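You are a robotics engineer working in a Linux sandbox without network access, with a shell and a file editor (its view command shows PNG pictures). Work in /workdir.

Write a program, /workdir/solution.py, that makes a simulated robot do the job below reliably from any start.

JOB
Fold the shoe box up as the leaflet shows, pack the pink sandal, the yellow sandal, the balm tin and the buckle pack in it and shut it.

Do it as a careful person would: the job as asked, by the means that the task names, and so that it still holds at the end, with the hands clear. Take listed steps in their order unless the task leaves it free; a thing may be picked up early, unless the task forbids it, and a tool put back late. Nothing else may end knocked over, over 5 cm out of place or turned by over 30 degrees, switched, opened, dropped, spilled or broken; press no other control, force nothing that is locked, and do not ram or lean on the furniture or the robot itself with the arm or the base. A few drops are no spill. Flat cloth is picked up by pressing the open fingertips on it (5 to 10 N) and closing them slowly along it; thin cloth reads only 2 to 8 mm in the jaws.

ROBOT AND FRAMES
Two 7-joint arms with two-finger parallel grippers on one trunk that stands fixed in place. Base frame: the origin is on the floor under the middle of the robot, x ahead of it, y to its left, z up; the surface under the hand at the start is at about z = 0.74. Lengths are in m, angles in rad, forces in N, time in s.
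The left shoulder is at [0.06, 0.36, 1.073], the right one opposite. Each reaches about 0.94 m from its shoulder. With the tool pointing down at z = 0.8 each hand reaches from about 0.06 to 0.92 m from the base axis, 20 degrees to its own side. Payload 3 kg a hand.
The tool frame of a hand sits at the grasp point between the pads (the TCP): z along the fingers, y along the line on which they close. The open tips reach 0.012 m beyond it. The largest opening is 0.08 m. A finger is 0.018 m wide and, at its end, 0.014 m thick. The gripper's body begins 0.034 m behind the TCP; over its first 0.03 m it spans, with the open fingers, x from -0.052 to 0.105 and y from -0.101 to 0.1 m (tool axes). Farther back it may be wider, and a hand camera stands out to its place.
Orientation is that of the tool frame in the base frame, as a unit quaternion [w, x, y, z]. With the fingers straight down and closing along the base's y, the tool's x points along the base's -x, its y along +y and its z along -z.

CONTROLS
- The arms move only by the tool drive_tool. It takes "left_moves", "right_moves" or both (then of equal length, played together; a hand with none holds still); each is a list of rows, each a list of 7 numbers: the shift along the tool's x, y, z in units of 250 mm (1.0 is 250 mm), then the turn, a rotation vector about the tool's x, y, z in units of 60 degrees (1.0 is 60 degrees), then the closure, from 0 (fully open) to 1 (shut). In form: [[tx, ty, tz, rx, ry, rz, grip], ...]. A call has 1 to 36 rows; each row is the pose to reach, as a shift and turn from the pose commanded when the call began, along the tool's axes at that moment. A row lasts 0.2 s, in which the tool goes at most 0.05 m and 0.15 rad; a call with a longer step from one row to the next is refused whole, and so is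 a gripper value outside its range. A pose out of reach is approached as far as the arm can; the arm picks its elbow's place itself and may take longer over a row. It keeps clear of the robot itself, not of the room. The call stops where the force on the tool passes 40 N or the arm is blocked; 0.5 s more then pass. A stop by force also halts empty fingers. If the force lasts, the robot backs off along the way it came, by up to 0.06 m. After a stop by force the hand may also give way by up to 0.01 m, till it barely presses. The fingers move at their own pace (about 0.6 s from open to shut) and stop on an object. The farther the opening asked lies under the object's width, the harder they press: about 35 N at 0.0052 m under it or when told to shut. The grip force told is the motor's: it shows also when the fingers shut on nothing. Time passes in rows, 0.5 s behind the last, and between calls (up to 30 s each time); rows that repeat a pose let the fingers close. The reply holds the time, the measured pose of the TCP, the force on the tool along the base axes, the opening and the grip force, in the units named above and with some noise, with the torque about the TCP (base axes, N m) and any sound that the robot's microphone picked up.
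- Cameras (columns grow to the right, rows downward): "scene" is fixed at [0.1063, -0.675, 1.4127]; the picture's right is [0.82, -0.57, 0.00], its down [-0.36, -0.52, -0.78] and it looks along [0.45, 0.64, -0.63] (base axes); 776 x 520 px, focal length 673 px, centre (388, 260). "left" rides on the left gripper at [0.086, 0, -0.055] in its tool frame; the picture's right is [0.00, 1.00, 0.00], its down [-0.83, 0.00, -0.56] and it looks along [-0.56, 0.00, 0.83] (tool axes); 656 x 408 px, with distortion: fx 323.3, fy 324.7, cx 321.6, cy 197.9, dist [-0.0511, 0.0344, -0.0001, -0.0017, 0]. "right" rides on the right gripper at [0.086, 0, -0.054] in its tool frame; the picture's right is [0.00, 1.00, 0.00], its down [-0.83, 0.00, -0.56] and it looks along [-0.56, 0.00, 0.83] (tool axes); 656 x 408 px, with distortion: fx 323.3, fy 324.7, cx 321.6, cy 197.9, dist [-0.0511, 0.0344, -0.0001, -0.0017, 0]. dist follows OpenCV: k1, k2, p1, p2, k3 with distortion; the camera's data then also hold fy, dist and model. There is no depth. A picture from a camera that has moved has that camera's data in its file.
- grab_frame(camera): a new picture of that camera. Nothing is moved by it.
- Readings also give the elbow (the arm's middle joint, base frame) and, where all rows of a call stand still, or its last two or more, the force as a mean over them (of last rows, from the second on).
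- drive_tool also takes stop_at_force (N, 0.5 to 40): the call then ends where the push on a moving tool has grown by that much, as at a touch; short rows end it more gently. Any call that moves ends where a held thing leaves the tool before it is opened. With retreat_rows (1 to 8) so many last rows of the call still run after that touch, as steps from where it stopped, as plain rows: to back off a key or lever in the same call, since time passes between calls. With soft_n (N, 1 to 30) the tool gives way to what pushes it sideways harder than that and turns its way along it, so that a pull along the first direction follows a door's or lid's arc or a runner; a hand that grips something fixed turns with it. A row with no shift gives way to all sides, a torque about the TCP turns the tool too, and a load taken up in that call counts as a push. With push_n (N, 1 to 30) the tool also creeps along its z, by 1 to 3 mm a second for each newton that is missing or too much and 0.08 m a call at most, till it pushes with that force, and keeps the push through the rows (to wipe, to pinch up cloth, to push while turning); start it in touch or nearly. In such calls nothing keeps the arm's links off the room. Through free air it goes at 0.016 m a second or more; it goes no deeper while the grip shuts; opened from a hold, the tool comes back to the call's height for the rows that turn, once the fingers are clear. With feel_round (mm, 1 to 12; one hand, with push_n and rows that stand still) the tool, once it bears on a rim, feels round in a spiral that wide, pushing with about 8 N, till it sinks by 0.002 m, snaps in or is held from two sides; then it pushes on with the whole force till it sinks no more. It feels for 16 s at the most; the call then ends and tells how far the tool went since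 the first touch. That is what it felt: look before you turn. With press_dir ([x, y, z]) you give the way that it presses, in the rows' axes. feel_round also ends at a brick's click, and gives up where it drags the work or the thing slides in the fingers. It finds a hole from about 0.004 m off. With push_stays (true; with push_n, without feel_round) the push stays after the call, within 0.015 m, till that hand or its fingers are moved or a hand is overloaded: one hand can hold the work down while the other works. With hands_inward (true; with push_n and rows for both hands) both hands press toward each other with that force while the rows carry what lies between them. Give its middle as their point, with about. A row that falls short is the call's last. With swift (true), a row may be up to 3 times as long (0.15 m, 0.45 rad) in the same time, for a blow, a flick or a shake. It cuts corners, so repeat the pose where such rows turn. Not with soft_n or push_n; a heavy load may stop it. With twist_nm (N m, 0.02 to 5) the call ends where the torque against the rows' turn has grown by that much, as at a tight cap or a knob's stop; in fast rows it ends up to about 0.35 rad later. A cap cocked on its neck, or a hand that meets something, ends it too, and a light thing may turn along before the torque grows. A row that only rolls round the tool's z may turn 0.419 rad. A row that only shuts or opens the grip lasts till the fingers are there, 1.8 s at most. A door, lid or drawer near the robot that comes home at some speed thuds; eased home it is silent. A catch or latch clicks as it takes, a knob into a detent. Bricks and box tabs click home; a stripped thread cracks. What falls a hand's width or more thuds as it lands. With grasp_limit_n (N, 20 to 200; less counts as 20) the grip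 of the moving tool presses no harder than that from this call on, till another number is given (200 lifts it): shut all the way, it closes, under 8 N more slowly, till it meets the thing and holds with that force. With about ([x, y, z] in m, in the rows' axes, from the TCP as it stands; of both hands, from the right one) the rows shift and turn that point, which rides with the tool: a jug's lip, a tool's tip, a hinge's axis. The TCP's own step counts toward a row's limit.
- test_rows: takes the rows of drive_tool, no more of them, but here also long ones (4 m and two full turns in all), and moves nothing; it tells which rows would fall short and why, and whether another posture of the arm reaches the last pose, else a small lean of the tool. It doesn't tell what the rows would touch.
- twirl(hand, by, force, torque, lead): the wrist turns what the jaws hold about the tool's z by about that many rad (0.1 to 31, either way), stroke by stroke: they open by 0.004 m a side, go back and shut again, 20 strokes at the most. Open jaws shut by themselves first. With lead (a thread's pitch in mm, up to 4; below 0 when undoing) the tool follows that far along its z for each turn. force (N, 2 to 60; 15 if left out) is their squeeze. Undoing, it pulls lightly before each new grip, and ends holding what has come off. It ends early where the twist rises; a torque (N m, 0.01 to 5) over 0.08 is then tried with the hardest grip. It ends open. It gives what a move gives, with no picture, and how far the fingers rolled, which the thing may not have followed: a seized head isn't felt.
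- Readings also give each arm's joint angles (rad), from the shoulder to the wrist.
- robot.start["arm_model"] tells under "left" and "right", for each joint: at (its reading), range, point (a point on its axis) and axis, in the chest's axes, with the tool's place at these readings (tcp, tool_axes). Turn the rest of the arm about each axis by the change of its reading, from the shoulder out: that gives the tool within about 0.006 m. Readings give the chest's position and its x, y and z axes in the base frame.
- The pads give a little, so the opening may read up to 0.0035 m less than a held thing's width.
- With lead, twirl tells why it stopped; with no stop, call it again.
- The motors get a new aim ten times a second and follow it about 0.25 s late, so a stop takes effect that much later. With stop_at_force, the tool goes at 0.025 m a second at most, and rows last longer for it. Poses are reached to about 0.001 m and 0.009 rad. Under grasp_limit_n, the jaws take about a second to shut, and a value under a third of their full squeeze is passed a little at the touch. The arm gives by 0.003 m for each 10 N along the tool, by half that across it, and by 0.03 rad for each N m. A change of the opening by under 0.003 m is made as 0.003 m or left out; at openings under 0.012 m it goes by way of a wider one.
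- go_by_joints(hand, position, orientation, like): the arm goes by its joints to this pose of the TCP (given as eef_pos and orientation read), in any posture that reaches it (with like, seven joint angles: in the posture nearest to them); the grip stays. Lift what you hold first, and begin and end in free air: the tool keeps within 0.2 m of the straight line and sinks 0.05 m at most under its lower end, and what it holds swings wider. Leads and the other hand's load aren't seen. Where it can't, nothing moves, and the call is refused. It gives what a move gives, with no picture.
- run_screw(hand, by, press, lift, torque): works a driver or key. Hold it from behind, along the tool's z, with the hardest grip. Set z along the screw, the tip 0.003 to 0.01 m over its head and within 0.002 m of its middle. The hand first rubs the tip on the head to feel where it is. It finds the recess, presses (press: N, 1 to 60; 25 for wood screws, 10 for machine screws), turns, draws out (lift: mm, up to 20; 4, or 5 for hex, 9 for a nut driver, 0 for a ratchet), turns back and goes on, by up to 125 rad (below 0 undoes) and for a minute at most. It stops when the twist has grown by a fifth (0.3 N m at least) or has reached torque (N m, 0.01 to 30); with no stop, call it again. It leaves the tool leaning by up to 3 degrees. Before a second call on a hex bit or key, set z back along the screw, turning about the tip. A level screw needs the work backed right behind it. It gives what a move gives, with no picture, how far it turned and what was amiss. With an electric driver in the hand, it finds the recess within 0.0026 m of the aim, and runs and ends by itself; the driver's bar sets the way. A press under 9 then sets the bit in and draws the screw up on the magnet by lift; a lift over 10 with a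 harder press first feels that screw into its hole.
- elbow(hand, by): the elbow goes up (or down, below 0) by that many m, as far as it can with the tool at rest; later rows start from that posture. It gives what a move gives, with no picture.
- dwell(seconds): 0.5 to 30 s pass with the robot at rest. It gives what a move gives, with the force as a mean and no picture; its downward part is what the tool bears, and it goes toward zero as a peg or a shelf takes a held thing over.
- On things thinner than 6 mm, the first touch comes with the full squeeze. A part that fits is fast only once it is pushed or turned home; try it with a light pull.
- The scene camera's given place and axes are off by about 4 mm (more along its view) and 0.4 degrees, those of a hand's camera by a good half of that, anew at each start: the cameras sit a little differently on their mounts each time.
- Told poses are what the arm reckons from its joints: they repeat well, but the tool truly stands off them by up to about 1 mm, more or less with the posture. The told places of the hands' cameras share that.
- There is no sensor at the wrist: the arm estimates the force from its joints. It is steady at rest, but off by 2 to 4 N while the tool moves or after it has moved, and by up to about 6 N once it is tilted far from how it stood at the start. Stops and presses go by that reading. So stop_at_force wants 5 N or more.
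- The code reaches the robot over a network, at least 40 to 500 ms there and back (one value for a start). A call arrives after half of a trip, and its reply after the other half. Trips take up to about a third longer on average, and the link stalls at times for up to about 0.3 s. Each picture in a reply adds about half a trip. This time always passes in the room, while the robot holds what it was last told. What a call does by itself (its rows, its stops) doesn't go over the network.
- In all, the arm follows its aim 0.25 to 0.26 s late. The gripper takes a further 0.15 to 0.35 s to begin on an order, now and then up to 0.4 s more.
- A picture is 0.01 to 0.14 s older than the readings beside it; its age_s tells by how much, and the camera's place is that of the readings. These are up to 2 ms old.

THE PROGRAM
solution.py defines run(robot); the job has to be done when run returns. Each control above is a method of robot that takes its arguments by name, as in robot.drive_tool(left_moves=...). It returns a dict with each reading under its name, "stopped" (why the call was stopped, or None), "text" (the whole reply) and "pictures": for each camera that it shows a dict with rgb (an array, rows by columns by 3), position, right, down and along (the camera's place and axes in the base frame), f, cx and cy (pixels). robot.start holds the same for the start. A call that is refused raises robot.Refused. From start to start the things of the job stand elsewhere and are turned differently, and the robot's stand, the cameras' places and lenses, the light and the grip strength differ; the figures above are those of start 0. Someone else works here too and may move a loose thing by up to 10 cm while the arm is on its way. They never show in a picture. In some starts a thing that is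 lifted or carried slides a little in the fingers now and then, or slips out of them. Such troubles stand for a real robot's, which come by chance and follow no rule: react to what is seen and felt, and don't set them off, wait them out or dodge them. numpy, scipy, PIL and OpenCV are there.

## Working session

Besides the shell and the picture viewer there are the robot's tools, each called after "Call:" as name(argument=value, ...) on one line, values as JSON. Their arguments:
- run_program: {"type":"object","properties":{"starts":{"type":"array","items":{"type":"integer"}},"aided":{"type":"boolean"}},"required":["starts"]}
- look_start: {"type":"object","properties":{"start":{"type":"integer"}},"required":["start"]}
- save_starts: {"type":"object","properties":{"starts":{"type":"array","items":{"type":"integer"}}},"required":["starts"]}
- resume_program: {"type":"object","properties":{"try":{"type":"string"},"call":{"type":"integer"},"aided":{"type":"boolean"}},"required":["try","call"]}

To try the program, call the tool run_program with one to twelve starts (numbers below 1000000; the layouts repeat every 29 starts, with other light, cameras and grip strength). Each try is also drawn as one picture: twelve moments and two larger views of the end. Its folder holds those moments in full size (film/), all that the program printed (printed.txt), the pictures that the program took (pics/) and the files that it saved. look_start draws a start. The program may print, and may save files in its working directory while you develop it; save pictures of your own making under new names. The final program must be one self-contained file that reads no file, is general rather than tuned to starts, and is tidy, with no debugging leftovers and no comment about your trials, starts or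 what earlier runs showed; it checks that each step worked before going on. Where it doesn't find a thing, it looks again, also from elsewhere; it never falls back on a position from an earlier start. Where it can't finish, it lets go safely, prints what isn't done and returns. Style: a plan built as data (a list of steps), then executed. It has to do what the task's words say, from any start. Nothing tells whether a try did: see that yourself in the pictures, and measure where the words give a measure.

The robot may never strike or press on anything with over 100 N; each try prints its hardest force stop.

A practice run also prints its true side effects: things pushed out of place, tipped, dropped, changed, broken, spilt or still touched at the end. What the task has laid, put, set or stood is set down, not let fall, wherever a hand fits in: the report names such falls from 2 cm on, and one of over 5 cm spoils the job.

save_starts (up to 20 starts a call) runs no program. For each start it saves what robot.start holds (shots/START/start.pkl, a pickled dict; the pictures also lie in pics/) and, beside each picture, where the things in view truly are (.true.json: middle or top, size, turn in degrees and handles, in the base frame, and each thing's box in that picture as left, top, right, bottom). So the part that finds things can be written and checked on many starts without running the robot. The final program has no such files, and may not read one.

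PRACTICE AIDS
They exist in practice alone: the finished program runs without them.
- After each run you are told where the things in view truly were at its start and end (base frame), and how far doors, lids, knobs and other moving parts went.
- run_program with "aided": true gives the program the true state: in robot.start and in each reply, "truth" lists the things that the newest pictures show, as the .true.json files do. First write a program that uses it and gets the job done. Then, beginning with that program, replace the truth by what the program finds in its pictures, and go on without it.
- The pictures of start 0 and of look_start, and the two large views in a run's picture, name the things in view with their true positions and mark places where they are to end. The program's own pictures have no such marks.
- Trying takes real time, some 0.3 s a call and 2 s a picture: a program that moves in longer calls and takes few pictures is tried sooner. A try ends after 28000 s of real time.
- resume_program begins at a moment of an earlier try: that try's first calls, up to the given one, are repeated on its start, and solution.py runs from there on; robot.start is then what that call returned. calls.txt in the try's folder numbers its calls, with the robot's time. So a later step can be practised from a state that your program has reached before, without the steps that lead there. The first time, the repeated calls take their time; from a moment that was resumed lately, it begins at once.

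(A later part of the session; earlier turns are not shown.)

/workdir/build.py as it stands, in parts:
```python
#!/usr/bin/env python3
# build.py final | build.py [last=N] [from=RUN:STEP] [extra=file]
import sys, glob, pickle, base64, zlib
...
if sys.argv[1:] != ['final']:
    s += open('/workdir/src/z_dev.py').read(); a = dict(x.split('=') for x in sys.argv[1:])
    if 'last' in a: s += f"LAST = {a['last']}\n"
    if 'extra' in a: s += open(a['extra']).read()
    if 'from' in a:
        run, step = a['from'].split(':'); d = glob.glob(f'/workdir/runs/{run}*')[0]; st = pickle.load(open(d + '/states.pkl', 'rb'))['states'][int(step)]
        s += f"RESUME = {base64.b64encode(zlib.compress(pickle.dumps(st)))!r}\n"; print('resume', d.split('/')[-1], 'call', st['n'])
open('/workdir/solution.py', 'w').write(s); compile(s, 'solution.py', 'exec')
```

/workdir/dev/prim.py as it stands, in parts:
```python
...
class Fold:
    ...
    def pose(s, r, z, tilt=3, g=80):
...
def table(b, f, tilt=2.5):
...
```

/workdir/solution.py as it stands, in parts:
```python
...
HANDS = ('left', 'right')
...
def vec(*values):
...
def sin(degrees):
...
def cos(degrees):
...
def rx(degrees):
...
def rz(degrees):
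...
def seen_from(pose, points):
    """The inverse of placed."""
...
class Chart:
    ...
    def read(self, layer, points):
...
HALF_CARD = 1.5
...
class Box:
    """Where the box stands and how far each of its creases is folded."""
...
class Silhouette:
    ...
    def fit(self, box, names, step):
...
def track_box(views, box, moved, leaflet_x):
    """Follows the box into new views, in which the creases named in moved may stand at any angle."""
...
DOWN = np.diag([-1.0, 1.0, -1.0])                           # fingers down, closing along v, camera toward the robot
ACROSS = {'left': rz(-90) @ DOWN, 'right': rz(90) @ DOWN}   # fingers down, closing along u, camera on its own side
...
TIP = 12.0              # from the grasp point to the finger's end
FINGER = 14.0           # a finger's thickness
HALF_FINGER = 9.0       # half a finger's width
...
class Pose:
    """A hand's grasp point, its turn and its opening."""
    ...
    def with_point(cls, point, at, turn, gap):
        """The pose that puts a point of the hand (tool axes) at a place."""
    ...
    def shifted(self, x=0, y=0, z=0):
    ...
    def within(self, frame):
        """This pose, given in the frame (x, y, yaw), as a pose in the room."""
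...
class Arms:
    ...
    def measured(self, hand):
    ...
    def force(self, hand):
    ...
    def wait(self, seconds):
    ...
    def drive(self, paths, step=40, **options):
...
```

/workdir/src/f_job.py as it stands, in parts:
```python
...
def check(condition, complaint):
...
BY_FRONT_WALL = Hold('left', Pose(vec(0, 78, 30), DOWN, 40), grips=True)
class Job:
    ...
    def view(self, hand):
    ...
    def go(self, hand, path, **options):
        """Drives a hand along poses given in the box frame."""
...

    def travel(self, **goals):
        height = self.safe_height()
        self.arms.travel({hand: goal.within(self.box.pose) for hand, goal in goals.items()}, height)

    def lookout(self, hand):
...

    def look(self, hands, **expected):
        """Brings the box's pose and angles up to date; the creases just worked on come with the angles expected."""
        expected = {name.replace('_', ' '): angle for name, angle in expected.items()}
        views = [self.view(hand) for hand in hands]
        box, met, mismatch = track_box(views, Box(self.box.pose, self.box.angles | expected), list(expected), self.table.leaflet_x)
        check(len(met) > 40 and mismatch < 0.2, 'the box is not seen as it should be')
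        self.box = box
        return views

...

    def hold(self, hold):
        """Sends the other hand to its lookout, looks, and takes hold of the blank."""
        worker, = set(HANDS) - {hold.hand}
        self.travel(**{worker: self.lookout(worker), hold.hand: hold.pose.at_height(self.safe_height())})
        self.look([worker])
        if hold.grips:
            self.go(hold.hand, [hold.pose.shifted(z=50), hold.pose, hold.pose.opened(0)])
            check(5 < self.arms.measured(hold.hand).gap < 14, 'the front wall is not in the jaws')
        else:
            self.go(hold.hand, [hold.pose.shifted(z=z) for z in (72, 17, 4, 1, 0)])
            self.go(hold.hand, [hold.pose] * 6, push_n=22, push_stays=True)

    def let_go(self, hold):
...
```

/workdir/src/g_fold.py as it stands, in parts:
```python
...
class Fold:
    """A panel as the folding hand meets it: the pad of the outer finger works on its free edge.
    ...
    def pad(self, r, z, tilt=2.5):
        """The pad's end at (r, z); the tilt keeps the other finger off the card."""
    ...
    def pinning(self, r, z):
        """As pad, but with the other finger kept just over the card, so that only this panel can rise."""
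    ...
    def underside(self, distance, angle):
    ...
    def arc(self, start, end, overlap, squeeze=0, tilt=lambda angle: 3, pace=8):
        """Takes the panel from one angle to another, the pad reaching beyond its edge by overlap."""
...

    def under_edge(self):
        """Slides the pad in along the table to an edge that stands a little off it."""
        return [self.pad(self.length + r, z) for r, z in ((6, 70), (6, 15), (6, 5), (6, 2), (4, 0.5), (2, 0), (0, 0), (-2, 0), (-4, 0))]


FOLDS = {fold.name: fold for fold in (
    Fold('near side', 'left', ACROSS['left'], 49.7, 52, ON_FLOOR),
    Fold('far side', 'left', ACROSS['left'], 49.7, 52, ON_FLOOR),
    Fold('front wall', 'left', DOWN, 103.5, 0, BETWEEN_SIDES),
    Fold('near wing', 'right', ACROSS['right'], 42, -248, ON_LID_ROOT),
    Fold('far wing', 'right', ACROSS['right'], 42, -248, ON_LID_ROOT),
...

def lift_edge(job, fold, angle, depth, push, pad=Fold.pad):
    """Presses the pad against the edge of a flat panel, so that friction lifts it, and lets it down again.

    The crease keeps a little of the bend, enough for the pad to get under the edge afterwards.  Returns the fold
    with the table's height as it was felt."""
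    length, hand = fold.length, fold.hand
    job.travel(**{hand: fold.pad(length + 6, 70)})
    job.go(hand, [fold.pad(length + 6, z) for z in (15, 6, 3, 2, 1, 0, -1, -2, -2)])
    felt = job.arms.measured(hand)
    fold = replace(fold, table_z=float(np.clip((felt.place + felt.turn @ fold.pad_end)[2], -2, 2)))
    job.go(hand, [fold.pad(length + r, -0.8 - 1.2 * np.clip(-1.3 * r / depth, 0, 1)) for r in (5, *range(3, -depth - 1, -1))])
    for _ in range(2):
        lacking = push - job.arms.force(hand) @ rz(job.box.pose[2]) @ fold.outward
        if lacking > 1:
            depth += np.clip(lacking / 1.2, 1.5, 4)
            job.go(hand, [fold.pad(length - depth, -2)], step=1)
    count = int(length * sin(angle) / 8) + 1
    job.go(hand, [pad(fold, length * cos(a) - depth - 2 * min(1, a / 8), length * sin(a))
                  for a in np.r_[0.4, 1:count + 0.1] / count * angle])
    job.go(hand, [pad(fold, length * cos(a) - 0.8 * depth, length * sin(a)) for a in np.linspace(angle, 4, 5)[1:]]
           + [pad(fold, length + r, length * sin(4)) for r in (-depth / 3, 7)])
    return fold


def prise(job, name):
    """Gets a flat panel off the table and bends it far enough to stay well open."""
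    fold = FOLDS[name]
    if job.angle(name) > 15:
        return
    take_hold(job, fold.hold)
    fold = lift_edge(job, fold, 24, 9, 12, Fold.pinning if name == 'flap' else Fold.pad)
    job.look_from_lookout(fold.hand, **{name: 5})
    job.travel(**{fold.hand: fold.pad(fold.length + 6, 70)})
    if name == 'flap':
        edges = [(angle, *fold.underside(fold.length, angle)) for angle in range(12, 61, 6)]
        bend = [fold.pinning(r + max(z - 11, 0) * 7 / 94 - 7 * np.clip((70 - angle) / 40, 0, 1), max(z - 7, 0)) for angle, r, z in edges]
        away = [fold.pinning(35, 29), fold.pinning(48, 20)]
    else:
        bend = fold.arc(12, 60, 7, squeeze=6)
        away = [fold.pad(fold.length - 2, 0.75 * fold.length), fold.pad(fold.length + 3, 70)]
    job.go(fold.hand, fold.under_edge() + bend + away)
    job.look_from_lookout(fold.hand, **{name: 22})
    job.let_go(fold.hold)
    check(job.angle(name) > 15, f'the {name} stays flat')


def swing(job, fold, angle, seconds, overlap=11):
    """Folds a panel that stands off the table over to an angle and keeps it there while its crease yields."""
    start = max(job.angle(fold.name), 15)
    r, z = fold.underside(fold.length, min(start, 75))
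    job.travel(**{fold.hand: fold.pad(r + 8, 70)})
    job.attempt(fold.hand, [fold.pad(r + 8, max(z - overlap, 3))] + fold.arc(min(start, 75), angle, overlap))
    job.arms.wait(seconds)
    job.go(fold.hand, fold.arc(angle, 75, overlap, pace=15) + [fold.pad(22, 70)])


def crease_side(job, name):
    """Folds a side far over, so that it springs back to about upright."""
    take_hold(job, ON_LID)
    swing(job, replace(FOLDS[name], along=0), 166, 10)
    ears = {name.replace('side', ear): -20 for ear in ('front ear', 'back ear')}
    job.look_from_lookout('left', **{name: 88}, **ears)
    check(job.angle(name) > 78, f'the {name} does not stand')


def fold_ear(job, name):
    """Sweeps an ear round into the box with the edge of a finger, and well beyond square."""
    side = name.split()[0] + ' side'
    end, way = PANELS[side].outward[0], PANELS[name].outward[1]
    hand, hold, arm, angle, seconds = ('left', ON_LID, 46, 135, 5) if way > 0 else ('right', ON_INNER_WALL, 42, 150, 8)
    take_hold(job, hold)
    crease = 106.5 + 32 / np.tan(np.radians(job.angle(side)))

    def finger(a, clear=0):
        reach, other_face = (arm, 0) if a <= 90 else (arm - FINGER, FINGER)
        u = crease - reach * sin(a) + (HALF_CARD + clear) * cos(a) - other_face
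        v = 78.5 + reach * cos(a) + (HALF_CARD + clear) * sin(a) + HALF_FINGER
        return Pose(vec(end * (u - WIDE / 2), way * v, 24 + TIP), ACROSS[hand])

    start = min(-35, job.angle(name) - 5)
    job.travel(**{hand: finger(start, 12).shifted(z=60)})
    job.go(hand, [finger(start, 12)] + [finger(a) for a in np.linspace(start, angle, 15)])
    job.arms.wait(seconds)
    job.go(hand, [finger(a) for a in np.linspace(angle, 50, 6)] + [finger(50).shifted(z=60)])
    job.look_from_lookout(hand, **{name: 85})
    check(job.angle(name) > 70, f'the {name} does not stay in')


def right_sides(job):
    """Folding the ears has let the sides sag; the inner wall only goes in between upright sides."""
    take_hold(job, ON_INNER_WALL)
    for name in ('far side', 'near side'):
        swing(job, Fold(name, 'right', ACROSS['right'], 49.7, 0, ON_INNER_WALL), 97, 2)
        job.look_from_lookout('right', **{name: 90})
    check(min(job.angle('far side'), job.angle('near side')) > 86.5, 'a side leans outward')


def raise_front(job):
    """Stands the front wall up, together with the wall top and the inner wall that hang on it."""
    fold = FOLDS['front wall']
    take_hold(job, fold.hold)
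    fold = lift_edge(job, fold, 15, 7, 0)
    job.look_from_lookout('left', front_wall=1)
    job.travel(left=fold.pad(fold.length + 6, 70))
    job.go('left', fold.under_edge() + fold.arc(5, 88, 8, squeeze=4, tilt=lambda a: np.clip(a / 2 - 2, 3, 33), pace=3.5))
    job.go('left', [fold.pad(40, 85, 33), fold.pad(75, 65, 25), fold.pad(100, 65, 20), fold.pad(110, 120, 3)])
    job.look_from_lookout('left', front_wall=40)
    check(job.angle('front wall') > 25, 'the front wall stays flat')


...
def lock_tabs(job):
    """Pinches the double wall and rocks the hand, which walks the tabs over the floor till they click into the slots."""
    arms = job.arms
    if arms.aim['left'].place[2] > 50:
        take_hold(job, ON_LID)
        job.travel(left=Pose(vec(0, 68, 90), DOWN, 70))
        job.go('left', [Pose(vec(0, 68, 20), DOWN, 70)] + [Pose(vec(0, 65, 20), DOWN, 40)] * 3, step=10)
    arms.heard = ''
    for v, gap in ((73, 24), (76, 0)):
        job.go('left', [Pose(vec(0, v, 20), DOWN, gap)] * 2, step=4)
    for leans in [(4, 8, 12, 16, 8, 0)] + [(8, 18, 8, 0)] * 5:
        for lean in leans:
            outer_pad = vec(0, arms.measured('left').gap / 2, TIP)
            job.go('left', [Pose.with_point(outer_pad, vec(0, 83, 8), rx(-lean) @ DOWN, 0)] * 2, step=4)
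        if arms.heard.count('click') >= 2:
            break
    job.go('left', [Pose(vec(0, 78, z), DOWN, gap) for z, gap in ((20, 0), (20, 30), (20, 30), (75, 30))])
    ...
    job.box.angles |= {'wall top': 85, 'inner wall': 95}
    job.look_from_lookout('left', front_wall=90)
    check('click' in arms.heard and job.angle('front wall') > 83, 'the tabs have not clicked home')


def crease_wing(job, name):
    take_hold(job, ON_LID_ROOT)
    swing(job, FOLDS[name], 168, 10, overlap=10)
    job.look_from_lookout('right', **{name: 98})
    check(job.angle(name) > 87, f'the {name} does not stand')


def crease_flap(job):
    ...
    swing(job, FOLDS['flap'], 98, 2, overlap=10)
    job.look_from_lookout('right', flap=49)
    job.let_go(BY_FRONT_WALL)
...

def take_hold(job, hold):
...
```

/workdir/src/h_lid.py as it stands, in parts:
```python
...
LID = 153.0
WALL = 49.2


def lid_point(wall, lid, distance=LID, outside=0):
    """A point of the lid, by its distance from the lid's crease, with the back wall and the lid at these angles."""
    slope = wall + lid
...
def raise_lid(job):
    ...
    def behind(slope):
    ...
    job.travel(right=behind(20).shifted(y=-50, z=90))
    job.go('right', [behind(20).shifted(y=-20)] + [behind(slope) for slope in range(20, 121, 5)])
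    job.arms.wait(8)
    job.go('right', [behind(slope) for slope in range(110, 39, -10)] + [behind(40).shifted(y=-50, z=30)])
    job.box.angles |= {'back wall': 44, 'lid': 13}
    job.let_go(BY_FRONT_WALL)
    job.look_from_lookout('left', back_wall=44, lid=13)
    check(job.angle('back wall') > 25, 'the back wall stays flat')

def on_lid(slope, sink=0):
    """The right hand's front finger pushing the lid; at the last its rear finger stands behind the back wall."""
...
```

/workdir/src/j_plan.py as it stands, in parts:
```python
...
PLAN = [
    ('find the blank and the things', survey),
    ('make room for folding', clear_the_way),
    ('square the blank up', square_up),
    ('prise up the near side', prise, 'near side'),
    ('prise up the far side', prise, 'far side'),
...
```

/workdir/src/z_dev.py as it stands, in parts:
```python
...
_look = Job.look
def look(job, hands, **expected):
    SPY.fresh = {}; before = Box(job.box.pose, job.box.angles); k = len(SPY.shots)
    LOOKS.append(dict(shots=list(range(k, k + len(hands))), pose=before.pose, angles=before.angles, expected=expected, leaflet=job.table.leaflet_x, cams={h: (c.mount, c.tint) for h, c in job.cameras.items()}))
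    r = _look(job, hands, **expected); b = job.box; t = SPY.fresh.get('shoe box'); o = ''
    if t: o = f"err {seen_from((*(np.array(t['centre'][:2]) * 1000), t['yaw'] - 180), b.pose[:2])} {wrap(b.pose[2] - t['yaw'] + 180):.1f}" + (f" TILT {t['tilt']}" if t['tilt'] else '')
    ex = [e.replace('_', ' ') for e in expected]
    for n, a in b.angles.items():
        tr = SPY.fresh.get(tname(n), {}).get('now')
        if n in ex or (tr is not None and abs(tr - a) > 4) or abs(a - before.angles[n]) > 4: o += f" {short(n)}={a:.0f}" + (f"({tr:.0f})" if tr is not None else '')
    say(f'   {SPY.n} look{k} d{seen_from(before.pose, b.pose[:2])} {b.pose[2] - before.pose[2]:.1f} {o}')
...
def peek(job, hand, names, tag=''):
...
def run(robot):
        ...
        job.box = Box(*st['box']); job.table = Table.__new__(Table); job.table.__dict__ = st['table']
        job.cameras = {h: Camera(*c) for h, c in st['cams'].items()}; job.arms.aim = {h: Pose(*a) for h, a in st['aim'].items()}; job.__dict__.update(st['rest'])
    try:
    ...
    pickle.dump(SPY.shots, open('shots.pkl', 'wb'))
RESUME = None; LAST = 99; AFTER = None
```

```bash
cd /workdir; cat runs/059_start16/printed.txt | cut -c1-220 | head -60; grep -n "def flappt" -A6 dev/*.py; grep -n "def front" -A5 dev/*.py;  grep -n "def lidfinger" -A16 dev/*.py | cut -d- -f3-; cat dev/e18.py; cat runs/050_start16/printed.txt | cut -c1-200 | head -30
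```

```text
2 leave l [ -0.5 153.3 144.2] e[-0.5 -1.  -0.5] F[-1.3  0.9 -1. ] g60.4 | r z73.4 F[-3.3  0.3  4.5]
3 152 l z145.3 F[-0.2  1.5 -2.6] | r [ -0.2 -65.8  69. ] e[-0.2  0.4 -0.3] F[ 0.5 -1.7  5.4] g61.4
4   [left] box [-0.  7.  1.] yaw -174.0 tilt 0 bw=90.5 l=57.2 lf=49.2 lbe=90.3 rbe=90.2 wt=84.3 rlw=100.2 llw=96.3 fw=89.4 ls=90.1 rs=90.1 iw=94.9
6 tuck 60 l [ -0.1  93.4 115.2] e[-0.1 -0.5  0.3] F[0.6 0.3 0.7] g60.4 | r z68.0 F[-2.4  0.7  3.1]
7   [left] box [-1.  2.  1.] yaw -174.0 tilt 0 lf=60.6 bw=90.5 l=61.4 wt=84.3 lbe=90 fw=89.4 iw=94.9 rbe=90 llw=96.3 rlw=100.2 ls=90.1 rs=90.1
8 tuck 90 l [  0.3  83.7 103.7] e[0.3 0.8 0.5] F[-0.3  5.8  1.4] g60.4 | r z68.0 F[-3.5 -2.5  3.6]
9   [left] box [-0. -1.  1.] yaw -174.0 tilt 0 lf=82.7 bw=89.7 wt=84.3 l=63.4 iw=94.9 fw=89.4 lbe=89.6 rbe=89.6 llw=96.3 rlw=100.2 ls=90.1 rs=90.1
10 tuck 110 l [-0.3 74.3 99.7] e[-0.3  1.4  0.5] F[-0.3  6.4 -0.3] g60.4 | r z68.4 F[-3.2 -4.   2.9]
11   [left] box [-0. -1.  1.] yaw -174.0 tilt 0 lf=104.5 bw=89.1 wt=84.3 l=63.6 iw=94.9 fw=89.4 lbe=89.5 rbe=89.5 llw=96.3 rlw=100.2 ls=90.1 rs=90.1
12 down 20 l [ 0.2 74.7 82.6] e[ 0.2  0.6 -0.2] F[-1.   5.7 -0.2] g60.4 | r [  0.9 -64.1  67.4] e[ 0.9 -1.2  0.5] F[-1.5 -6.1  4. ] g60.7
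13   [left] box [ 1. -1.  1.] yaw -174.0 tilt 0 lf=112.7 wt=84.3 bw=90.5 l=68.3 iw=94.9 fw=89.4 lbe=90 rbe=90 llw=96.3 rlw=100.2 ls=90.1 rs=90.1
15 down 16 l [-0.2 76.1 79.8] e[-0.2  1.1  0. ] F[-1.9  4.9  0.2] g60.4 | r [  1.1 -62.9  66.4] e[ 1.1 -1.5  0.9] F[-3.  -3.   5.8] g61.1
16   [left] box [ 1. -1.  1.] yaw -174.0 tilt 0 lf=111.9 wt=84.3 bw=90.3 l=72.2 iw=94.9 fw=89.4 llw=96.3 rlw=100.2 ls=90.1 rs=90.1
18 down 12 l [-0.1 77.8 76.4] e[-0.1  1.4 -0.1] F[-1.4  5.7 -0.9] g60.4 | r [  1.8 -60.8  65.5] e[ 1.8 -0.9  1.5] F[-0.9 -5.8  4.9] g60.7
19   [left] box [ 1. -1.  1.] yaw -174.0 tilt 0 lf=110.6 wt=84.3 bw=90.2 iw=94.9 fw=89.4 l=76 llw=96.3 rlw=100.2 ls=90.1 rs=90.1
21 leave l [ -0.  151.9 108.9] e[-0.  -0.3  0.3] F[-0.7  1.7 -0.3] g60.4 | r z64.8 F[ 0.3 -2.5  4.4]
22   [scene] box [0. 0. 1.] yaw -174.0 tilt 0 bw=90.2 l=76.6 lf=96.6 wt=84.3 fw=89.4 iw=94.9 llw=96.3 rlw=100.2 ls=90.1 rs=90.1
23 180 l z108.8 F[-0.4  1.3 -0.3] | r [  0.4 -55.6  58.6] e[ 0.4  0.3 -0.3] F[-0.8 -1.1  4.9] g61.1
24   [scene] box [-1.  2.  1.] yaw -174.0 tilt 0 bw=89.5 l=90.7 wt=84.3 fw=89.4 iw=94.9 lf=89.4 llw=96.3 rlw=100.2 ls=90.1 rs=90.1
25 sink l z108.8 F[-0.4  1.7 -0.1] | r [  0.1 -54.2  58.1] e[0.1 0.7 1.1] F[-1.6 -1.9  5.5] g61.1
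26   [scene] box [-1.  3.  1.] yaw -174.0 tilt 0 bw=88.9 l=93.6 wt=84.3 fw=89.4 iw=94.9 lf=86.3 llw=96.3 rlw=100.2 ls=90.1 rs=90.1
27 away l z108.7 F[-0.9  1.8  0.6] | r [   0.1 -203.4  206.4] e[ 0.1  1.5 -0.6] F[ 0.3 -1.4  1.9] g61.1
28   [scene] box [-2.  2.  1.] yaw -174.0 tilt 0 wt=84.3 fw=89.4 iw=94.9 lf=84.9 l=94.8 llw=96.3 ls=90.1 rlw=100.2 rs=90.1 bw=87.6
29   [scene] box [-2.  2.  1.] yaw -174.0 tilt 0 wt=84.3 fw=89.4 iw=94.9 lf=84.9 l=94.8 llw=96.3 ls=90.1 rlw=100.2 rs=90.1 bw=87.6
dev/prim.py:167:def flappt(ga, phi, a, off=1.5):
dev/prim.py-168-    d = phi - ga
dev/prim.py-169-    return A(-81.5 + 153 * cd(ga) + a * cd(d) + off * sd(d), 50.7 + 153 * sd(ga) - a * sd(d) + off * cd(d))
dev/prim.py:162:def front(v, z, lam, g=60):
dev/prim.py-163-    """left hand: the back edge of the finger tips at (v, z)"""
dev/prim.py-164-    R = rx(-lam) @ LH
dev/prim.py-165-    return A(0, v, z) - R @ A(-9, 0, 12), R, g
dev/prim.py-166-
dev/prim.py-167-def flappt(ga, phi, a, off=1.5):
dev/prim.py:148:def lidfinger(T, g=60, sink=0):
    """right hand: front finger on the lid, from T=135 on with the rear finger behind the back wall"""
    if T >= 135:
        ga = 180 - T; lam = ga + 8
        for i in range(20):
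            v, z = -83.5 + g * cd(lam), 42 + g * sd(lam)
            lam -= ((z - 50.7) * cd(ga) - (v + 81.5) * sd(ga) - 1.5 + sink) / g * 57
        R = rx(lam) @ DOWN
        return A(0, -83.5, 42) - R @ A(0, -g / 2, 12), R, g
    al = np.interp(T, [50, 110, 125], [42, 85, 90]); lam = 50; R = rx(lam) @ DOWN
    s = np.interp(T, [55, 90, 120, 135], [135, 110, 80, 55])
    v, z = lidpt(al, T - al, s + 14, 1.5)
    return A(0, v, z) - R @ A(0, g / 2 + 14, 12), R, g

def front(v, z, lam, g=60):
    """left hand: the back edge of the finger tips at (v, z)"""
    R = rx(-lam) @ LH
def run(robot):
    b = Bot(robot); b.snap('right', False); b.fix()
    f = Fold('right', DOWN, (0, -1), 283.7, 0, 41.3); L = f.L
    z0 = s1(b, f, pin=True); b.fix()
    P = lambda r, z: pinned(f, r, z, 4 + z0)
    def at(a, ov=7, squeeze=7):
        r, z = f.face(L, a); z = max(z - ov, z0); t = np.degrees(np.arcsin((4 + z0 - z) / 94))
        return P(r - ov * sd(t) - squeeze * np.clip((70 - a) / 40, 0, 1), z)
    mv(b, 'right', [f.pose(L + r, z0 + z, 2.5) for r, z in ((6, 2), (4, .5), (2, 0), (0, 0), (-2, 0), (-4, 0))] + [at(a) for a in np.arange(12, 61, 6)], tag='s2'); b.snap('right')
    mv(b, 'right', [P(35, 29), P(48, 20)], quiet=True); b.snap('right'); b.fix()
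    mv(b, 'right', [f.pose(46, 8)] + arc(f, 24, 168, 10, squeeze=0), tag='over')
    b.r.dwell(seconds=10); b.snap('right')
    mv(b, 'right', arc(f, 168, 75, 10, squeeze=0, da=15) + [f.pose(20, 70)], quiet=True); b.snap('right'); b.snap('scene')
    b.save()
  z0 1.0 d9 [-4.1  0.2] F14 lifted [32.5 17.4] F16
6   [right] box [0. 0. 2.] yaw -174.0 tilt 0 iw=95.8 fw=89.6 lf=3 wt=84.7 llw=96.4 rlw=100.4 ls=90.1 lbe=88.7 rbe=86.7
7 s2 l z30.6 F[-0.4  8.8 -0.2] | r [   0.3 -267.8   31.4] e[ 0.3 -3.8  0.7] F[-1.7 -9.7  0.7] g79.9
8   [right] box [0. 4. 2.] yaw -174.0 tilt 0 iw=95.9 fw=90.5 wt=84.6 lf=44.7 llw=96.4 rlw=100.4 ls=90.1 lbe=88.7
10   [right] box [0. 0. 2.] yaw -174.0 tilt 0 iw=95.8 fw=89.7 wt=84.7 lf=18.2 llw=96.4 rlw=100.4 ls=90.1 lbe=88.7 rbe=86.7
11 over l z30.5 F[-0.8  3.3  0.6] | r [  -0.  -213.6   26.5] e[-0.   0.5  2.9] F[ 1.7 -1.4  7.1] g79.9
12   [right] box [0. 1. 2.] yaw -174.0 tilt 0 iw=95.8 fw=89.5 wt=84.8 lf=163.6 llw=96.4 rlw=100.4 ls=90.1 lbe=88.7
14   [right] box [0. 0. 2.] yaw -174.0 tilt 0 iw=95.8 fw=89.6 wt=84.8 lf=97.9 llw=96.4 rlw=100.4 ls=90.1 lbe=88.7 rbe=86.7
15   [scene] box [0. 0. 2.] yaw -174.0 tilt 0 iw=95.8 fw=89.5 wt=84.8 lf=97.9 llw=96.4 rlw=100.4 ls=90.1 rs=90.1 lbe=88.7
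```

```bash
cd /workdir; python - <<'E'
p='src/f_job.py'; s=open(p).read()
a=s.index("    def look(self, hands, **expected):"); b=s.index("    def hold(self, hold):")
s=s[:a]+'''    def look(self, hands, *outcomes):
        """Brings the box's pose and angles up to date; each outcome gives likely angles for the creases just worked on."""
        views = [self.view(hand) for hand in hands]
        box, met, mismatch = min((track_box(views, Box(self.box.pose, self.box.angles | outcome), list(outcome), self.table.leaflet_x)
                                  for outcome in outcomes or [{}]), key=lambda fit: fit[2])
        check(len(met) > 40 and mismatch < 0.2, 'the box is not seen as it should be')
        self.box = box
        return views

    def look_from_lookout(self, hand, *outcomes):
        self.travel(**{hand: self.lookout(hand)})
        return self.look([hand], *outcomes)

'''+s[b:]
open(p,'w').write(s)

p='src/g_fold.py'; s=open(p).read()
s=s.replace("**{name: 5})","{name: 5})").replace("**{name: 22})","{name: 22})").replace("**{name: 88}, **ears)","{name: 88} | ears)").replace("**{name: 85})","{name: 85})").replace("**{name: 90})","{name: 90})").replace("**{name: 98})","{name: 98})")
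s=s.replace("front_wall=1)","{'front wall': 1})").replace("front_wall=40)","{'front wall': 40})").replace("front_wall=90)","{'front wall': 90})").replace("flap=49)","{'flap': 49})")
a=s.index("def lift_edge("); b=s.index("def swing(")
s=s[:a]+'''def bear_on_edge(job, fold, depth, z, push):
    """Moves the pad, which is this deep beyond the edge, on till it pushes hard enough; returns the new depth."""
    for _ in range(2):
        lacking = push - job.arms.force(fold.hand) @ rz(job.box.pose[2]) @ fold.outward
        if lacking > 1:
            depth += np.clip(lacking / 1.2, 1.5, 4)
            job.go(fold.hand, [fold.pad(fold.length - depth, z)], step=1)
    return depth


def lift_edge(job, fold, angle, depth, push, pad=Fold.pad):
    """Presses the pad against the edge of a flat panel, so that friction lifts it, and lets it down again.

    The crease keeps a little of the bend, enough for the pad to get a good hold of the edge afterwards.  Returns
    the fold with the table's height as it was felt."""
    length, hand = fold.length, fold.hand
    job.travel(**{hand: fold.pad(length + 6, 70)})
    job.go(hand, [fold.pad(length + 6, z) for z in (15, 6, 3, 2, 1, 0, -1, -2, -2)])
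    felt = job.arms.measured(hand)
    fold = replace(fold, table_z=float(np.clip((felt.place + felt.turn @ fold.pad_end)[2], -2, 2)))
    job.go(hand, [fold.pad(length + r, -0.8 - 1.2 * np.clip(-1.3 * r / depth, 0, 1)) for r in (5, *range(3, -depth - 1, -1))])
    depth = bear_on_edge(job, fold, depth, -2, push)
    count = int(length * sin(angle) / 8) + 1
    job.go(hand, [pad(fold, length * cos(a) - depth - 2 * min(1, a / 8), length * sin(a))
                  for a in np.r_[0.4, 1:count + 0.1] / count * angle])
    job.go(hand, [pad(fold, length * cos(a) - 0.8 * depth, length * sin(a)) for a in np.linspace(angle, 4, 5)[1:]]
           + [pad(fold, length + r, length * sin(4)) for r in (-depth / 3, 7)])
    return fold


def prise(job, name):
    """Gets a flat panel off the table and bends it far enough to stay well open."""
    fold = FOLDS[name]
    if job.angle(name) > 15:
        return
    take_hold(job, fold.hold)
    fold = lift_edge(job, fold, 24, 9, 12, Fold.pinning if name == 'flap' else Fold.pad)
    job.look_from_lookout(fold.hand, {name: 5})
    job.travel(**{fold.hand: fold.pad(fold.length + 6, 70)})
    if name == 'flap':
        job.go(fold.hand, fold.under_edge(8))
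        depth = bear_on_edge(job, fold, 8, 0, 11)
        edges = [(angle, *fold.underside(fold.length, angle)) for angle in range(12, 61, 6)]
        bend = [fold.pinning(r + max(z - 11, 0) * 7 / 94 - depth * np.clip((70 - angle) / 40, 0, 1), max(z - 7, 0))
                for angle, r, z in edges]
        job.go(fold.hand, bend + [fold.pinning(35, 29), fold.pinning(48, 20)])
    else:
        job.go(fold.hand, fold.under_edge(4) + fold.arc(12, 60, 7, squeeze=6)
               + [fold.pad(fold.length - 2, 0.75 * fold.length), fold.pad(fold.length + 3, 70)])
    job.look_from_lookout(fold.hand, {name: 22})
    job.let_go(fold.hold)
    check(job.angle(name) > 15, f'the {name} stays flat')


'''+s[b:]
s=s.replace('''    def under_edge(self):
        """Slides the pad in along the table to an edge that stands a little off it."""
        return [self.pad(self.length + r, z) for r, z in ((6, 70), (6, 15), (6, 5), (6, 2), (4, 0.5), (2, 0), (0, 0), (-2, 0), (-4, 0))]
''','''    def under_edge(self, depth):
        """Slides the pad in along the table, against an edge that stands a little off it."""
        places = [(6, 70), (6, 15), (6, 5), (6, 2), (4, 0.5)] + [(r, 0) for r in range(2, -depth - 1, -2)]
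        return [self.pad(self.length + r, z) for r, z in places]
''').replace("fold.under_edge() + fold.arc(5","fold.under_edge(4) + fold.arc(5")
open(p,'w').write(s)

p='src/h_lid.py'; s=open(p).read()
s=s.replace("job.box.angles |= {'back wall': 44, 'lid': 13}\n    job.let_go(BY_FRONT_WALL)\n    job.look_from_lookout('left', back_wall=44, lid=13)","job.box.angles |= RAISED\n    job.let_go(BY_FRONT_WALL)\n    job.look_from_lookout('left', RAISED)")
s=s.replace("range(20, 121, 5)","range(20, 116, 5)").replace("range(110, 39, -10)","range(105, 34, -10)").replace("[behind(40).shifted(y=-50, z=30)]","[behind(35).shifted(y=-50, z=30)]")
s=s.replace("WALL = 49.2\n","""WALL = 49.2
RAISED = {'back wall': 44, 'lid': 10}
SHUT = {'back wall': 89, 'lid': 92, 'flap': 87}
SPRUNG = {'back wall': 52, 'lid': 50, 'flap': 48}
""")
a=s.index("def on_lid(")
s=s[:a]+'''LID_GAP = 60.0


def behind_lid(slope):
    """The right hand's front finger pushing the outside of the lid, which stands at this slope."""
    wall = np.interp(slope, [50, 110], [42, 85])
    distance = np.interp(slope, [55, 90, 105], [149, 124, 109])
    return Pose.with_point(vec(0, LID_GAP / 2 + FINGER, TIP), lid_point(wall, slope - wall, distance, HALF_CARD), rx(50) @ DOWN, LID_GAP)


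def astride_lid(rest, sink=0):
    """The right hand's rear finger behind the back wall, its front finger on the lid, which has this angle yet to go."""
    lean = rest + np.degrees(np.arcsin((8.7 * cos(rest) - 2 * sin(rest) + HALF_CARD - sink) / LID_GAP))
    return Pose.with_point(vec(0, -LID_GAP / 2, TIP), vec(0, -83.5, 42), rx(lean) @ DOWN, LID_GAP)


def felt_rest(job):
    """The angle that the lid has yet to go, as the finger on it tells."""
    hand = job.arms.measured('right')
    _, v, z = seen_from(job.box.pose, hand.place + hand.turn @ vec(0, hand.gap / 2, TIP)) - lid_point(90, 0, 0)
    return np.degrees(np.arctan2(z - HALF_CARD, v))


def in_front(v, z, lean):
    """The left hand, leaning back from the box, with the edge of its fingertips at (v, z)."""
    return Pose.with_point(vec(-HALF_FINGER, 0, TIP), vec(0, v, z), rx(-lean) @ ACROSS['left'], LID_GAP)


def on_flap(rest, bend):
    """The left fingertips on the middle of the flap, bent by so much, of a lid that has this angle yet to go."""
    slant, distance = bend - rest, min(24, 1.4 * rest)
    return in_front(-81.5 + LID * cos(rest) + distance * cos(slant) + HALF_CARD * sin(slant),
                    WALL + HALF_CARD + LID * sin(rest) - distance * sin(slant) + HALF_CARD * cos(slant), min(35, 6 + rest))


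def shut_lid(job):
    """The right hand folds the lid over while the left backs the box, then tucks the flap in behind the front wall."""
    job.travel(**{hand: job.lookout(hand) for hand in HANDS})
    job.look(['left'], RAISED | {'flap': 48}, SPRUNG)
    slope = job.angle('back wall') + job.angle('lid')
    if slope < 85:
        push = [behind_lid(slope) for slope in np.linspace(min(50, slope - 5), 105, 12)]
    else:
        push = [astride_lid(45).shifted(y=-y) for y in range(100, 30, -10)]
    job.travel(left=in_front(100, 80, 25), right=push[0].shifted(y=-60, z=30))
    job.go('left', [in_front(95, 35, 25), in_front(84, 35, 25)])
    job.go('right', [push[0].shifted(y=-15)] + push)
    PEEK(job, 'left', 'pushed')
    job.go('right', [astride_lid(45).shifted(y=-y) for y in (28, 0)], step=8)
    PEEK(job, 'left', 'astride')
    job.go('left', [in_front(140, 35, 25), in_front(140, 140, 35)])
    job.go('right', [astride_lid(rest) for rest in (40, 36, 32, 28)])
    for bends in ((0, 30, 60), (75, 90), (100, 110)):
        PEEK(job, 'left', f'rest {felt_rest(job):.1f}')
        job.go('left', [on_flap(felt_rest(job), bend) for bend in bends], step=8)
    last = 28
    for rests in ((25, 22), (19, 17), (14, 12)):
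        PEEK(job, 'left', f'rest {felt_rest(job):.1f}')
        lag, last = felt_rest(job) - last + 0.5, rests[-1]
        job.go_both([on_flap(rest + lag, 122 - rest / 2) for rest in rests], [astride_lid(rest) for rest in rests], step=6)
    PEEK(job, 'left', f'rest {felt_rest(job):.1f}')
    job.go('left', [in_front(80, 68, 18), in_front(140, 100, 18)], step=10)
    PEEK(job, 'left', f'rest {felt_rest(job):.1f}')
    job.go('right', [astride_lid(rest) for rest in (9, 6, 3, 0)] + [astride_lid(0, sink=4)] * 2)
    job.arms.wait(3)
    PEEK(job, 'left', f'rest {felt_rest(job):.1f}')
    job.go('right', [astride_lid(0).shifted(y=-5, z=5), astride_lid(0).shifted(y=-40, z=20), astride_lid(0).shifted(y=-90, z=60)])
    job.box.angles |= SPRUNG
    job.travel(**{hand: job.lookout(hand) for hand in HANDS})
    job.look(HANDS, SHUT, SPRUNG)
    check(job.angle('back wall') + job.angle('lid') > 174, 'the lid has sprung open')
'''
open(p,'w').write(s)

p='src/f_job.py'; s=open(p).read()
s=s.replace('''    def travel(self, **goals):''','''    def go_both(self, left, right, **options):
        self.arms.drive({hand: [pose.within(self.box.pose) for pose in path] for hand, path in zip(HANDS, (left, right))}, **options)

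    def travel(self, **goals):''')
open(p,'w').write(s)

p='src/z_dev.py'; s=open(p).read()
s=s.replace("def look(job, hands, **expected):","def look(job, hands, *outcomes):").replace("expected=expected, leaflet","outcomes=outcomes, leaflet").replace("r = _look(job, hands, **expected)","r = _look(job, hands, *outcomes)").replace("ex = [e.replace('_', ' ') for e in expected]","ex = [e for o in outcomes for e in o]")
s=s.replace("abs(tr - a) > 4)","abs(tr - a) > 9)")
s=s.replace("RESUME = None;","def PEEK(job, hand, tag, names=('back wall', 'lid', 'flap', 'near wing', 'far wing')):\n    if PEEKING: peek(job, hand, names, tag + f' RF{job.arms.force(\"right\") @ rz(job.box.pose[2])}')\nPEEKING = False; RESUME = None;")
open(p,'w').write(s)
p='build.py'; s=open(p).read()
s=s.replace("    if 'extra' in a:","    if 'peek' in a: s += 'PEEKING = True\\n'\n    if 'extra' in a:").replace("open('/workdir/solution.py', 'w')","else: s = ''.join(l for l in s.splitlines(True) if not l.lstrip().startswith('PEEK('))\nopen('/workdir/solution.py', 'w')")
open(p,'w').write(s)
E
cat > tmp/x2.py <<'E'
def fail_shut(job):
    """second go from the sprung state: open the lid is not possible, so only used after a real failure"""
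E
./build.py from=063:27 peek=1
```

```text
resume 063_start16 call 438
```

```bash
cd /workdir; python - <<'E'
p='build.py'; s=open(p).read()
s=s.replace("""        s += f"RESUME""","""        if 'call' in a: st['n'] = int(a['call']); st['aim'] = {}
        if 'step' in a: st['step'] = int(a['step'])
        s += f"RESUME""")
open(p,'w').write(s)
p='src/z_dev.py'; s=open(p).read()
s=s.replace("job.arms.aim = {h: Pose(*a)","job.arms.aim |= {h: Pose(*a)")
open(p,'w').write(s)
E
./build.py from=063:27 peek=1; cat > tmp/last.sh <<'E'
#!/bin/bash
# last.sh [n]: notes of the last n runs
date; for d in $(ls -d /workdir/runs/*/ | tail -${1:-1}); do echo "== $d"; cut -c1-${2:-200} $d/notes.txt; done
E
chmod +x tmp/last.sh
```

```text
resume 063_start16 call 438
```

Call:
resume_program(try="063_start16", call=438, aided=true)

```text
start 16: the program ran to its end; ended at 954 s after 33 calls; force stops 0; side effects: none; picture: runs/064_start16/film.png
truly, at the start (base frame, m): shoe box middle [0.522, 0.097, 0.741], turned -175.0 degrees; pink sandal middle [0.419, 0.385, 0.76], turned 167.0 degrees; shoe box inside top [0.522, 0.096, 0.743], turned -175.0 degrees; yellow sandal middle [0.414, -0.405, 0.76], turned -136.0 degrees; balm tin middle [0.75, 0.258, 0.75], turned -134.0 degrees; buckle pack middle [0.554, -0.323, 0.751], turned -135.0 degrees; shoe box inner wall middle [0.509, 0.258, 0.741], turned to -0.0 degrees (shut 90.0, open 0.0); shoe box wall top middle [0.511, 0.231, 0.741], turned to -0.0 degrees (shut 90.0, open 0.0); shoe box front wall middle [0.513, 0.203, 0.741], turned to -0.0 degrees (shut 90.0, open 0.0); shoe box lid flap middle [0.548, -0.206, 0.741], turned to 0.0 degrees (shut 90.0, open 0.0); shoe box right front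 ear middle [0.383, 0.193, 0.741], turned to -0.0 degrees (shut 90.0, open 0.0); shoe box lid middle [0.54, -0.109, 0.741], turned to 0.0 degrees (shut 90.0, open 0.0); shoe box left front ear middle [0.644, 0.215, 0.741], turned to -0.0 degrees (shut 90.0, open 0.0); shoe box left lid wing middle [0.66, -0.102, 0.741], turned to 0.0 degrees (shut 90.0, open 0.0); shoe box right side middle [0.392, 0.086, 0.741], turned to 0.0 degrees (shut 90.0, open 0.0); shoe box right lid wing middle [0.42, -0.123, 0.741], turned to 0.0 degrees (shut 90.0, open 0.0)
truly, at the end (base frame, m): shoe box wall top middle [0.529, 0.139, 0.791], turned to 82.6 degrees (shut 90.0, open 0.0); shoe box front wall middle [0.529, 0.142, 0.766], turned to 89.5 degrees (shut 90.0, open 0.0); shoe box inner wall middle [0.529, 0.135, 0.767], turned to 96.5 degrees (shut 90.0, open 0.0); shoe box lid middle [0.53, 0.053, 0.787], turned to 94.8 degrees (shut 90.0, open 0.0); shoe box left lid wing middle [0.63, 0.057, 0.768], turned to 97.5 degrees (shut 90.0, open 0.0); shoe box right lid wing middle [0.43, 0.054, 0.768], turned to 97.0 degrees (shut 90.0, open 0.0); shoe box left side middle [0.637, 0.062, 0.766], turned to 90.0 degrees (shut 90.0, open 0.0); shoe box right side middle [0.424, 0.058, 0.766], turned to 90.1 degrees (shut 90.0, open 0.0); shoe box back wall middle [0.531, -0.023, 0.766], turned to 87.6 degrees (shut 90.0, open 0.0); box leaflet middle [0.835, -0.062, 0.873], turned -88.0 degrees; lock pin middle [0.535, -0.565, 0.774], turned -90.0 degrees; lock pin middle [0.489, -0.565, 0.774], turned -90.0 degrees; guide pin middle [0.577, -0.565, 0.782], turned -90.0 degrees; guide pin middle [0.617, -0.565, 0.782], turned -90.0 degrees; pouring bush middle [0.443, -0.565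, 0.779], turned -90.0 degrees
truly, parts that move: shoe box inner wall turns from 90 (shut) to 0 (open) degrees: -0 at the start, -0 to 108.9 on the way, 96.5 at the end; shoe box wall top turns from 90 (shut) to 0 (open) degrees: -0 at the start, -0 to 96.3 on the way, 82.6 at the end; shoe box front wall turns from 90 (shut) to 0 (open) degrees: -0 at the start, -0 to 90.6 on the way, 89.5 at the end; shoe box lid flap turns from 90 (shut) to 0 (open) degrees: 0 at the start, 0 to 110.4 on the way, 84.9 at the end; shoe box right front ear turns from 90 (shut) to 0 (open) degrees: -0 at the start, -0 to 94.2 on the way, 89.6 at the end; shoe box lid turns from 90 (shut) to 0 (open) degrees: 0 at the start, 0 to 94.8 on the way, 94.8 at the end; shoe box left front ear turns from 90 (shut) to 0 (open) degrees: -0 at the start, -0 to 94.2 on the way, 89.6 at the end; shoe box left lid wing turns from 90 (shut) to 0 (open) degrees: 0 at the start, 0 to 163.5 on the way, 97.5 at the end
END in step 27, 0 troubles, 68s real
```

```bash
cd /workdir; tmp/last.sh
```

```text
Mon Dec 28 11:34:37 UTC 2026
== /workdir/runs/064_start16/
27 @438 0s shut the lid
   440 look0 d[0.4 0.4] 0.1 err [ 0.6 -1.7] -0.3 bw=43 lid=5(13) fla=50(44)
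   444 peek1 pushed RF[-1.2 -1.8  2.3] at [-0.1 96.2 42. ] F[-2.2  2.5  0.1] g59.7 box [-0.6 -1.3] tilt 0 bw=83.9 lid=21.3 fla=44.4 nw=97.8 fw=97.6
   446 peek2 astride RF[-0.1 -2.7  1. ] at [ 0.  97.7 42.1] F[-1.4  5.7 -0.1] g59.7 box [-0.6  0.7] tilt 0 bw=90.5 lid=42.9 fla=44.4 nw=97.8 fw=97.6
   449 peek3 rest 29.3 RF[-0.4 -2.   5.6] at [ -0.1 154.1 143.9] F[-0.6  0.6 -0.8] g59.7 box [-0.5  5.7] tilt 0 bw=90.5 lid=57.1 fla=44.4 nw=97.8 fw=97.6
   451 peek4 rest 28.2 RF[-1.1 -0.7  3. ] at [  0.   87.6 119.4] F[-1.   2.5  2.8] g59.7 box [-0.5  4.7] tilt 0 bw=90.5 lid=61.3 fla=63.3 nw=None fw=97.6
   453 peek5 rest 28.9 RF[-1.7 -3.8  0.4] at [  0.2  81.2 108.2] F[-1.9  7.6  3.7] g59.7 box [-0.6  0.7] tilt 0 bw=86.4 lid=68.7 fla=75.1 nw=None fw=97.6
   455 peek6 rest 29.9 RF[-0.1 -5.8  0.7] at [  0.2  73.4 106.6] F[-2.2  8.4  3. ] g59.7 box [-0.6  0.7] tilt 0 bw=84.4 lid=67.9 fla=98.0 nw=None fw=97.6
   457 peek7 rest 23.6 RF[ 1.2 -7.4  1.3] at [ 0.2 76.3 96.2] F[-1.5  7.5  2.3] g59.7 box [-0.6  0.7] tilt 0 bw=85.0 lid=72.7 fla=100.3 nw=None fw=97.6
   459 peek8 rest 19.0 RF[-1.1 -6.2  2.2] at [-0.3 76.6 83.4] F[-0.7  6.9  2.9] g59.7 box [-0.6  0.7] tilt 0 bw=86.5 lid=74.9 fla=108.3 nw=None fw=97.5
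   461 peek9 rest 14.8 RF[-2.2 -5.2  8.2] at [ 0.3 77.9 76.4] F[-1.2  7.   0.5] g59.7 box [-0.6  0.7] tilt 0 bw=87.6 lid=77.7 fla=110.4 nw=97.7 fw=97.5
   463 peek10 rest 14.4 RF[ 0.3 -3.1  6.2] at [ -0.4 152.2 108.4] F[-0.5  0.2  0.4] g59.7 box [-0.6  1.7] tilt 0 bw=88.2 lid=77.5 fla=94.1 nw=97.7 fw=97.5
   466 peek11 rest -2.5 RF[-0.  -2.   6.5] at [ -0.5 152.1 108.3] F[-0.7  0.   0.5] g59.7 box [-1.6  2.7] tilt 0 bw=88.3 lid=94.1 fla=85.7 nw=97.0 fw=97.5
   471 look12 d[-1.1  4.1] -0.1 err [0.4 1.3] -0.4 bw=87(88) lid=91(95) fla=85(85)
END
```

```bash
cd /workdir; sed -i 's/astride_lid(0, sink=4)/astride_lid(0, sink=3)/' src/h_lid.py; cat > tmp/x2.py <<'E'
def fail_shut(job):
    job.travel(**{hand: job.lookout(hand) for hand in HANDS})
    job.look(['left'])
    push = [behind_lid(slope) for slope in np.linspace(50, 105, 12)]
    job.travel(left=in_front(100, 80, 25), right=push[0].shifted(y=-60, z=30))
    job.go('left', [in_front(95, 35, 25), in_front(84, 35, 25)])
    job.go('right', [push[0].shifted(y=-15)] + push)
    job.go('right', [astride_lid(45).shifted(y=-y) for y in (28, 0)], step=8)
    job.go('left', [in_front(140, 35, 25), in_front(140, 140, 35)])
    job.go('right', [astride_lid(rest) for rest in (40, 36, 32, 28, 20, 12, 8, 4)])
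    job.arms.wait(4)
    job.go('right', [astride_lid(0).shifted(y=-5, z=5), astride_lid(0).shifted(y=-40, z=20), astride_lid(0).shifted(y=-90, z=60)])
    job.box.angles |= SPRUNG
    job.travel(**{hand: job.lookout(hand) for hand in HANDS})
    job.look(HANDS, SHUT, SPRUNG)
PLAN.insert(27, ('fail', fail_shut))
E
./build.py from=063:27 peek=1 extra=tmp/x2.py
```

```text
resume 063_start16 call 438
```

Call:
resume_program(try="063_start16", call=438, aided=true)

```text
start 16: the program ran to its end; ended at 1036 s after 82 calls; force stops 0; side effects: none; picture: runs/065_start16/film.png
truly, at the start (base frame, m): shoe box middle [0.522, 0.097, 0.741], turned -175.0 degrees; pink sandal middle [0.419, 0.385, 0.76], turned 167.0 degrees; shoe box inside top [0.522, 0.096, 0.743], turned -175.0 degrees; yellow sandal middle [0.414, -0.405, 0.76], turned -136.0 degrees; balm tin middle [0.75, 0.258, 0.75], turned -134.0 degrees; buckle pack middle [0.554, -0.323, 0.751], turned -135.0 degrees; shoe box inner wall middle [0.509, 0.258, 0.741], turned to -0.0 degrees (shut 90.0, open 0.0); shoe box wall top middle [0.511, 0.231, 0.741], turned to -0.0 degrees (shut 90.0, open 0.0); shoe box front wall middle [0.513, 0.203, 0.741], turned to -0.0 degrees (shut 90.0, open 0.0); shoe box lid flap middle [0.548, -0.206, 0.741], turned to 0.0 degrees (shut 90.0, open 0.0); shoe box right front ear middle [0.383, 0.193, 0.741], turned to -0.0 degrees (shut 90.0, open 0.0); shoe box lid middle [0.54, -0.109, 0.741], turned to 0.0 degrees (shut 90.0, open 0.0); shoe box left front ear middle [0.644, 0.215, 0.741], turned to -0.0 degrees (shut 90.0, open 0.0); shoe box left lid wing middle [0.66, -0.102, 0.741], turned to 0.0 degrees (shut 90.0, open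 0.0); shoe box right side middle [0.392, 0.086, 0.741], turned to 0.0 degrees (shut 90.0, open 0.0); shoe box right lid wing middle [0.42, -0.123, 0.741], turned to 0.0 degrees (shut 90.0, open 0.0)
truly, at the end (base frame, m): shoe box wall top middle [0.527, 0.138, 0.791], turned to 82.6 degrees (shut 90.0, open 0.0); shoe box front wall middle [0.527, 0.141, 0.766], turned to 89.5 degrees (shut 90.0, open 0.0); shoe box inner wall middle [0.527, 0.134, 0.767], turned to 96.5 degrees (shut 90.0, open 0.0); shoe box lid flap middle [0.527, 0.129, 0.765], turned to 85.3 degrees (shut 90.0, open 0.0); shoe box lid middle [0.527, 0.052, 0.788], turned to 94.4 degrees (shut 90.0, open 0.0); shoe box left lid wing middle [0.628, 0.055, 0.769], turned to 92.8 degrees (shut 90.0, open 0.0); shoe box right lid wing middle [0.427, 0.054, 0.769], turned to 95.4 degrees (shut 90.0, open 0.0); shoe box left side middle [0.633, 0.059, 0.766], turned to 90.3 degrees (shut 90.0, open 0.0); shoe box right side middle [0.421, 0.059, 0.766], turned to 90.8 degrees (shut 90.0, open 0.0); shoe box back wall middle [0.527, -0.024, 0.766], turned to 87.6 degrees (shut 90.0, open 0.0); box leaflet middle [0.835, -0.062, 0.873], turned -88.0 degrees; lock pin middle [0.535, -0.565, 0.774], turned -90.0 degrees; lock pin middle [0.489, -0.565, 0.774], turned -90.0 degrees; guide pin middle [0.577, -0.565, 0.782], turned -90.0 degrees; guide pin middle [0.617, -0.565, 0.782], turned -90.0 degrees; pouring bush middle [0.443, -0.565, 0.779], turned -90.0 degrees
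truly, parts that move: shoe box inner wall turns from 90 (shut) to 0 (open) degrees: -0 at the start, -0 to 96.6 on the way, 96.5 at the end; shoe box wall top turns from 90 (shut) to 0 (open) degrees: -0 at the start, -0 to 82.6 on the way, 82.6 at the end; shoe box front wall turns from 90 (shut) to 0 (open) degrees: -0 at the start, -0 to 89.8 on the way, 89.5 at the end; shoe box lid flap turns from 90 (shut) to 0 (open) degrees: 0 at the start, 0 to 104.4 on the way, 85.3 at the end; shoe box right front ear turns from 90 (shut) to 0 (open) degrees: -0 at the start, -0 to -0 on the way, -0 at the end; shoe box lid turns from 90 (shut) to 0 (open) degrees: 0 at the start, 0 to 94.4 on the way, 94.4 at the end; shoe box left front ear turns from 90 (shut) to 0 (open) degrees: -0 at the start, -0 to -0 on the way, -0 at the end; shoe box left lid wing turns from 90 (shut) to 0 (open) degrees: 0 at the start, 0 to 97.6 on the way, 92.8 at the end
END in step 28, 1 troubles, 183s real
```

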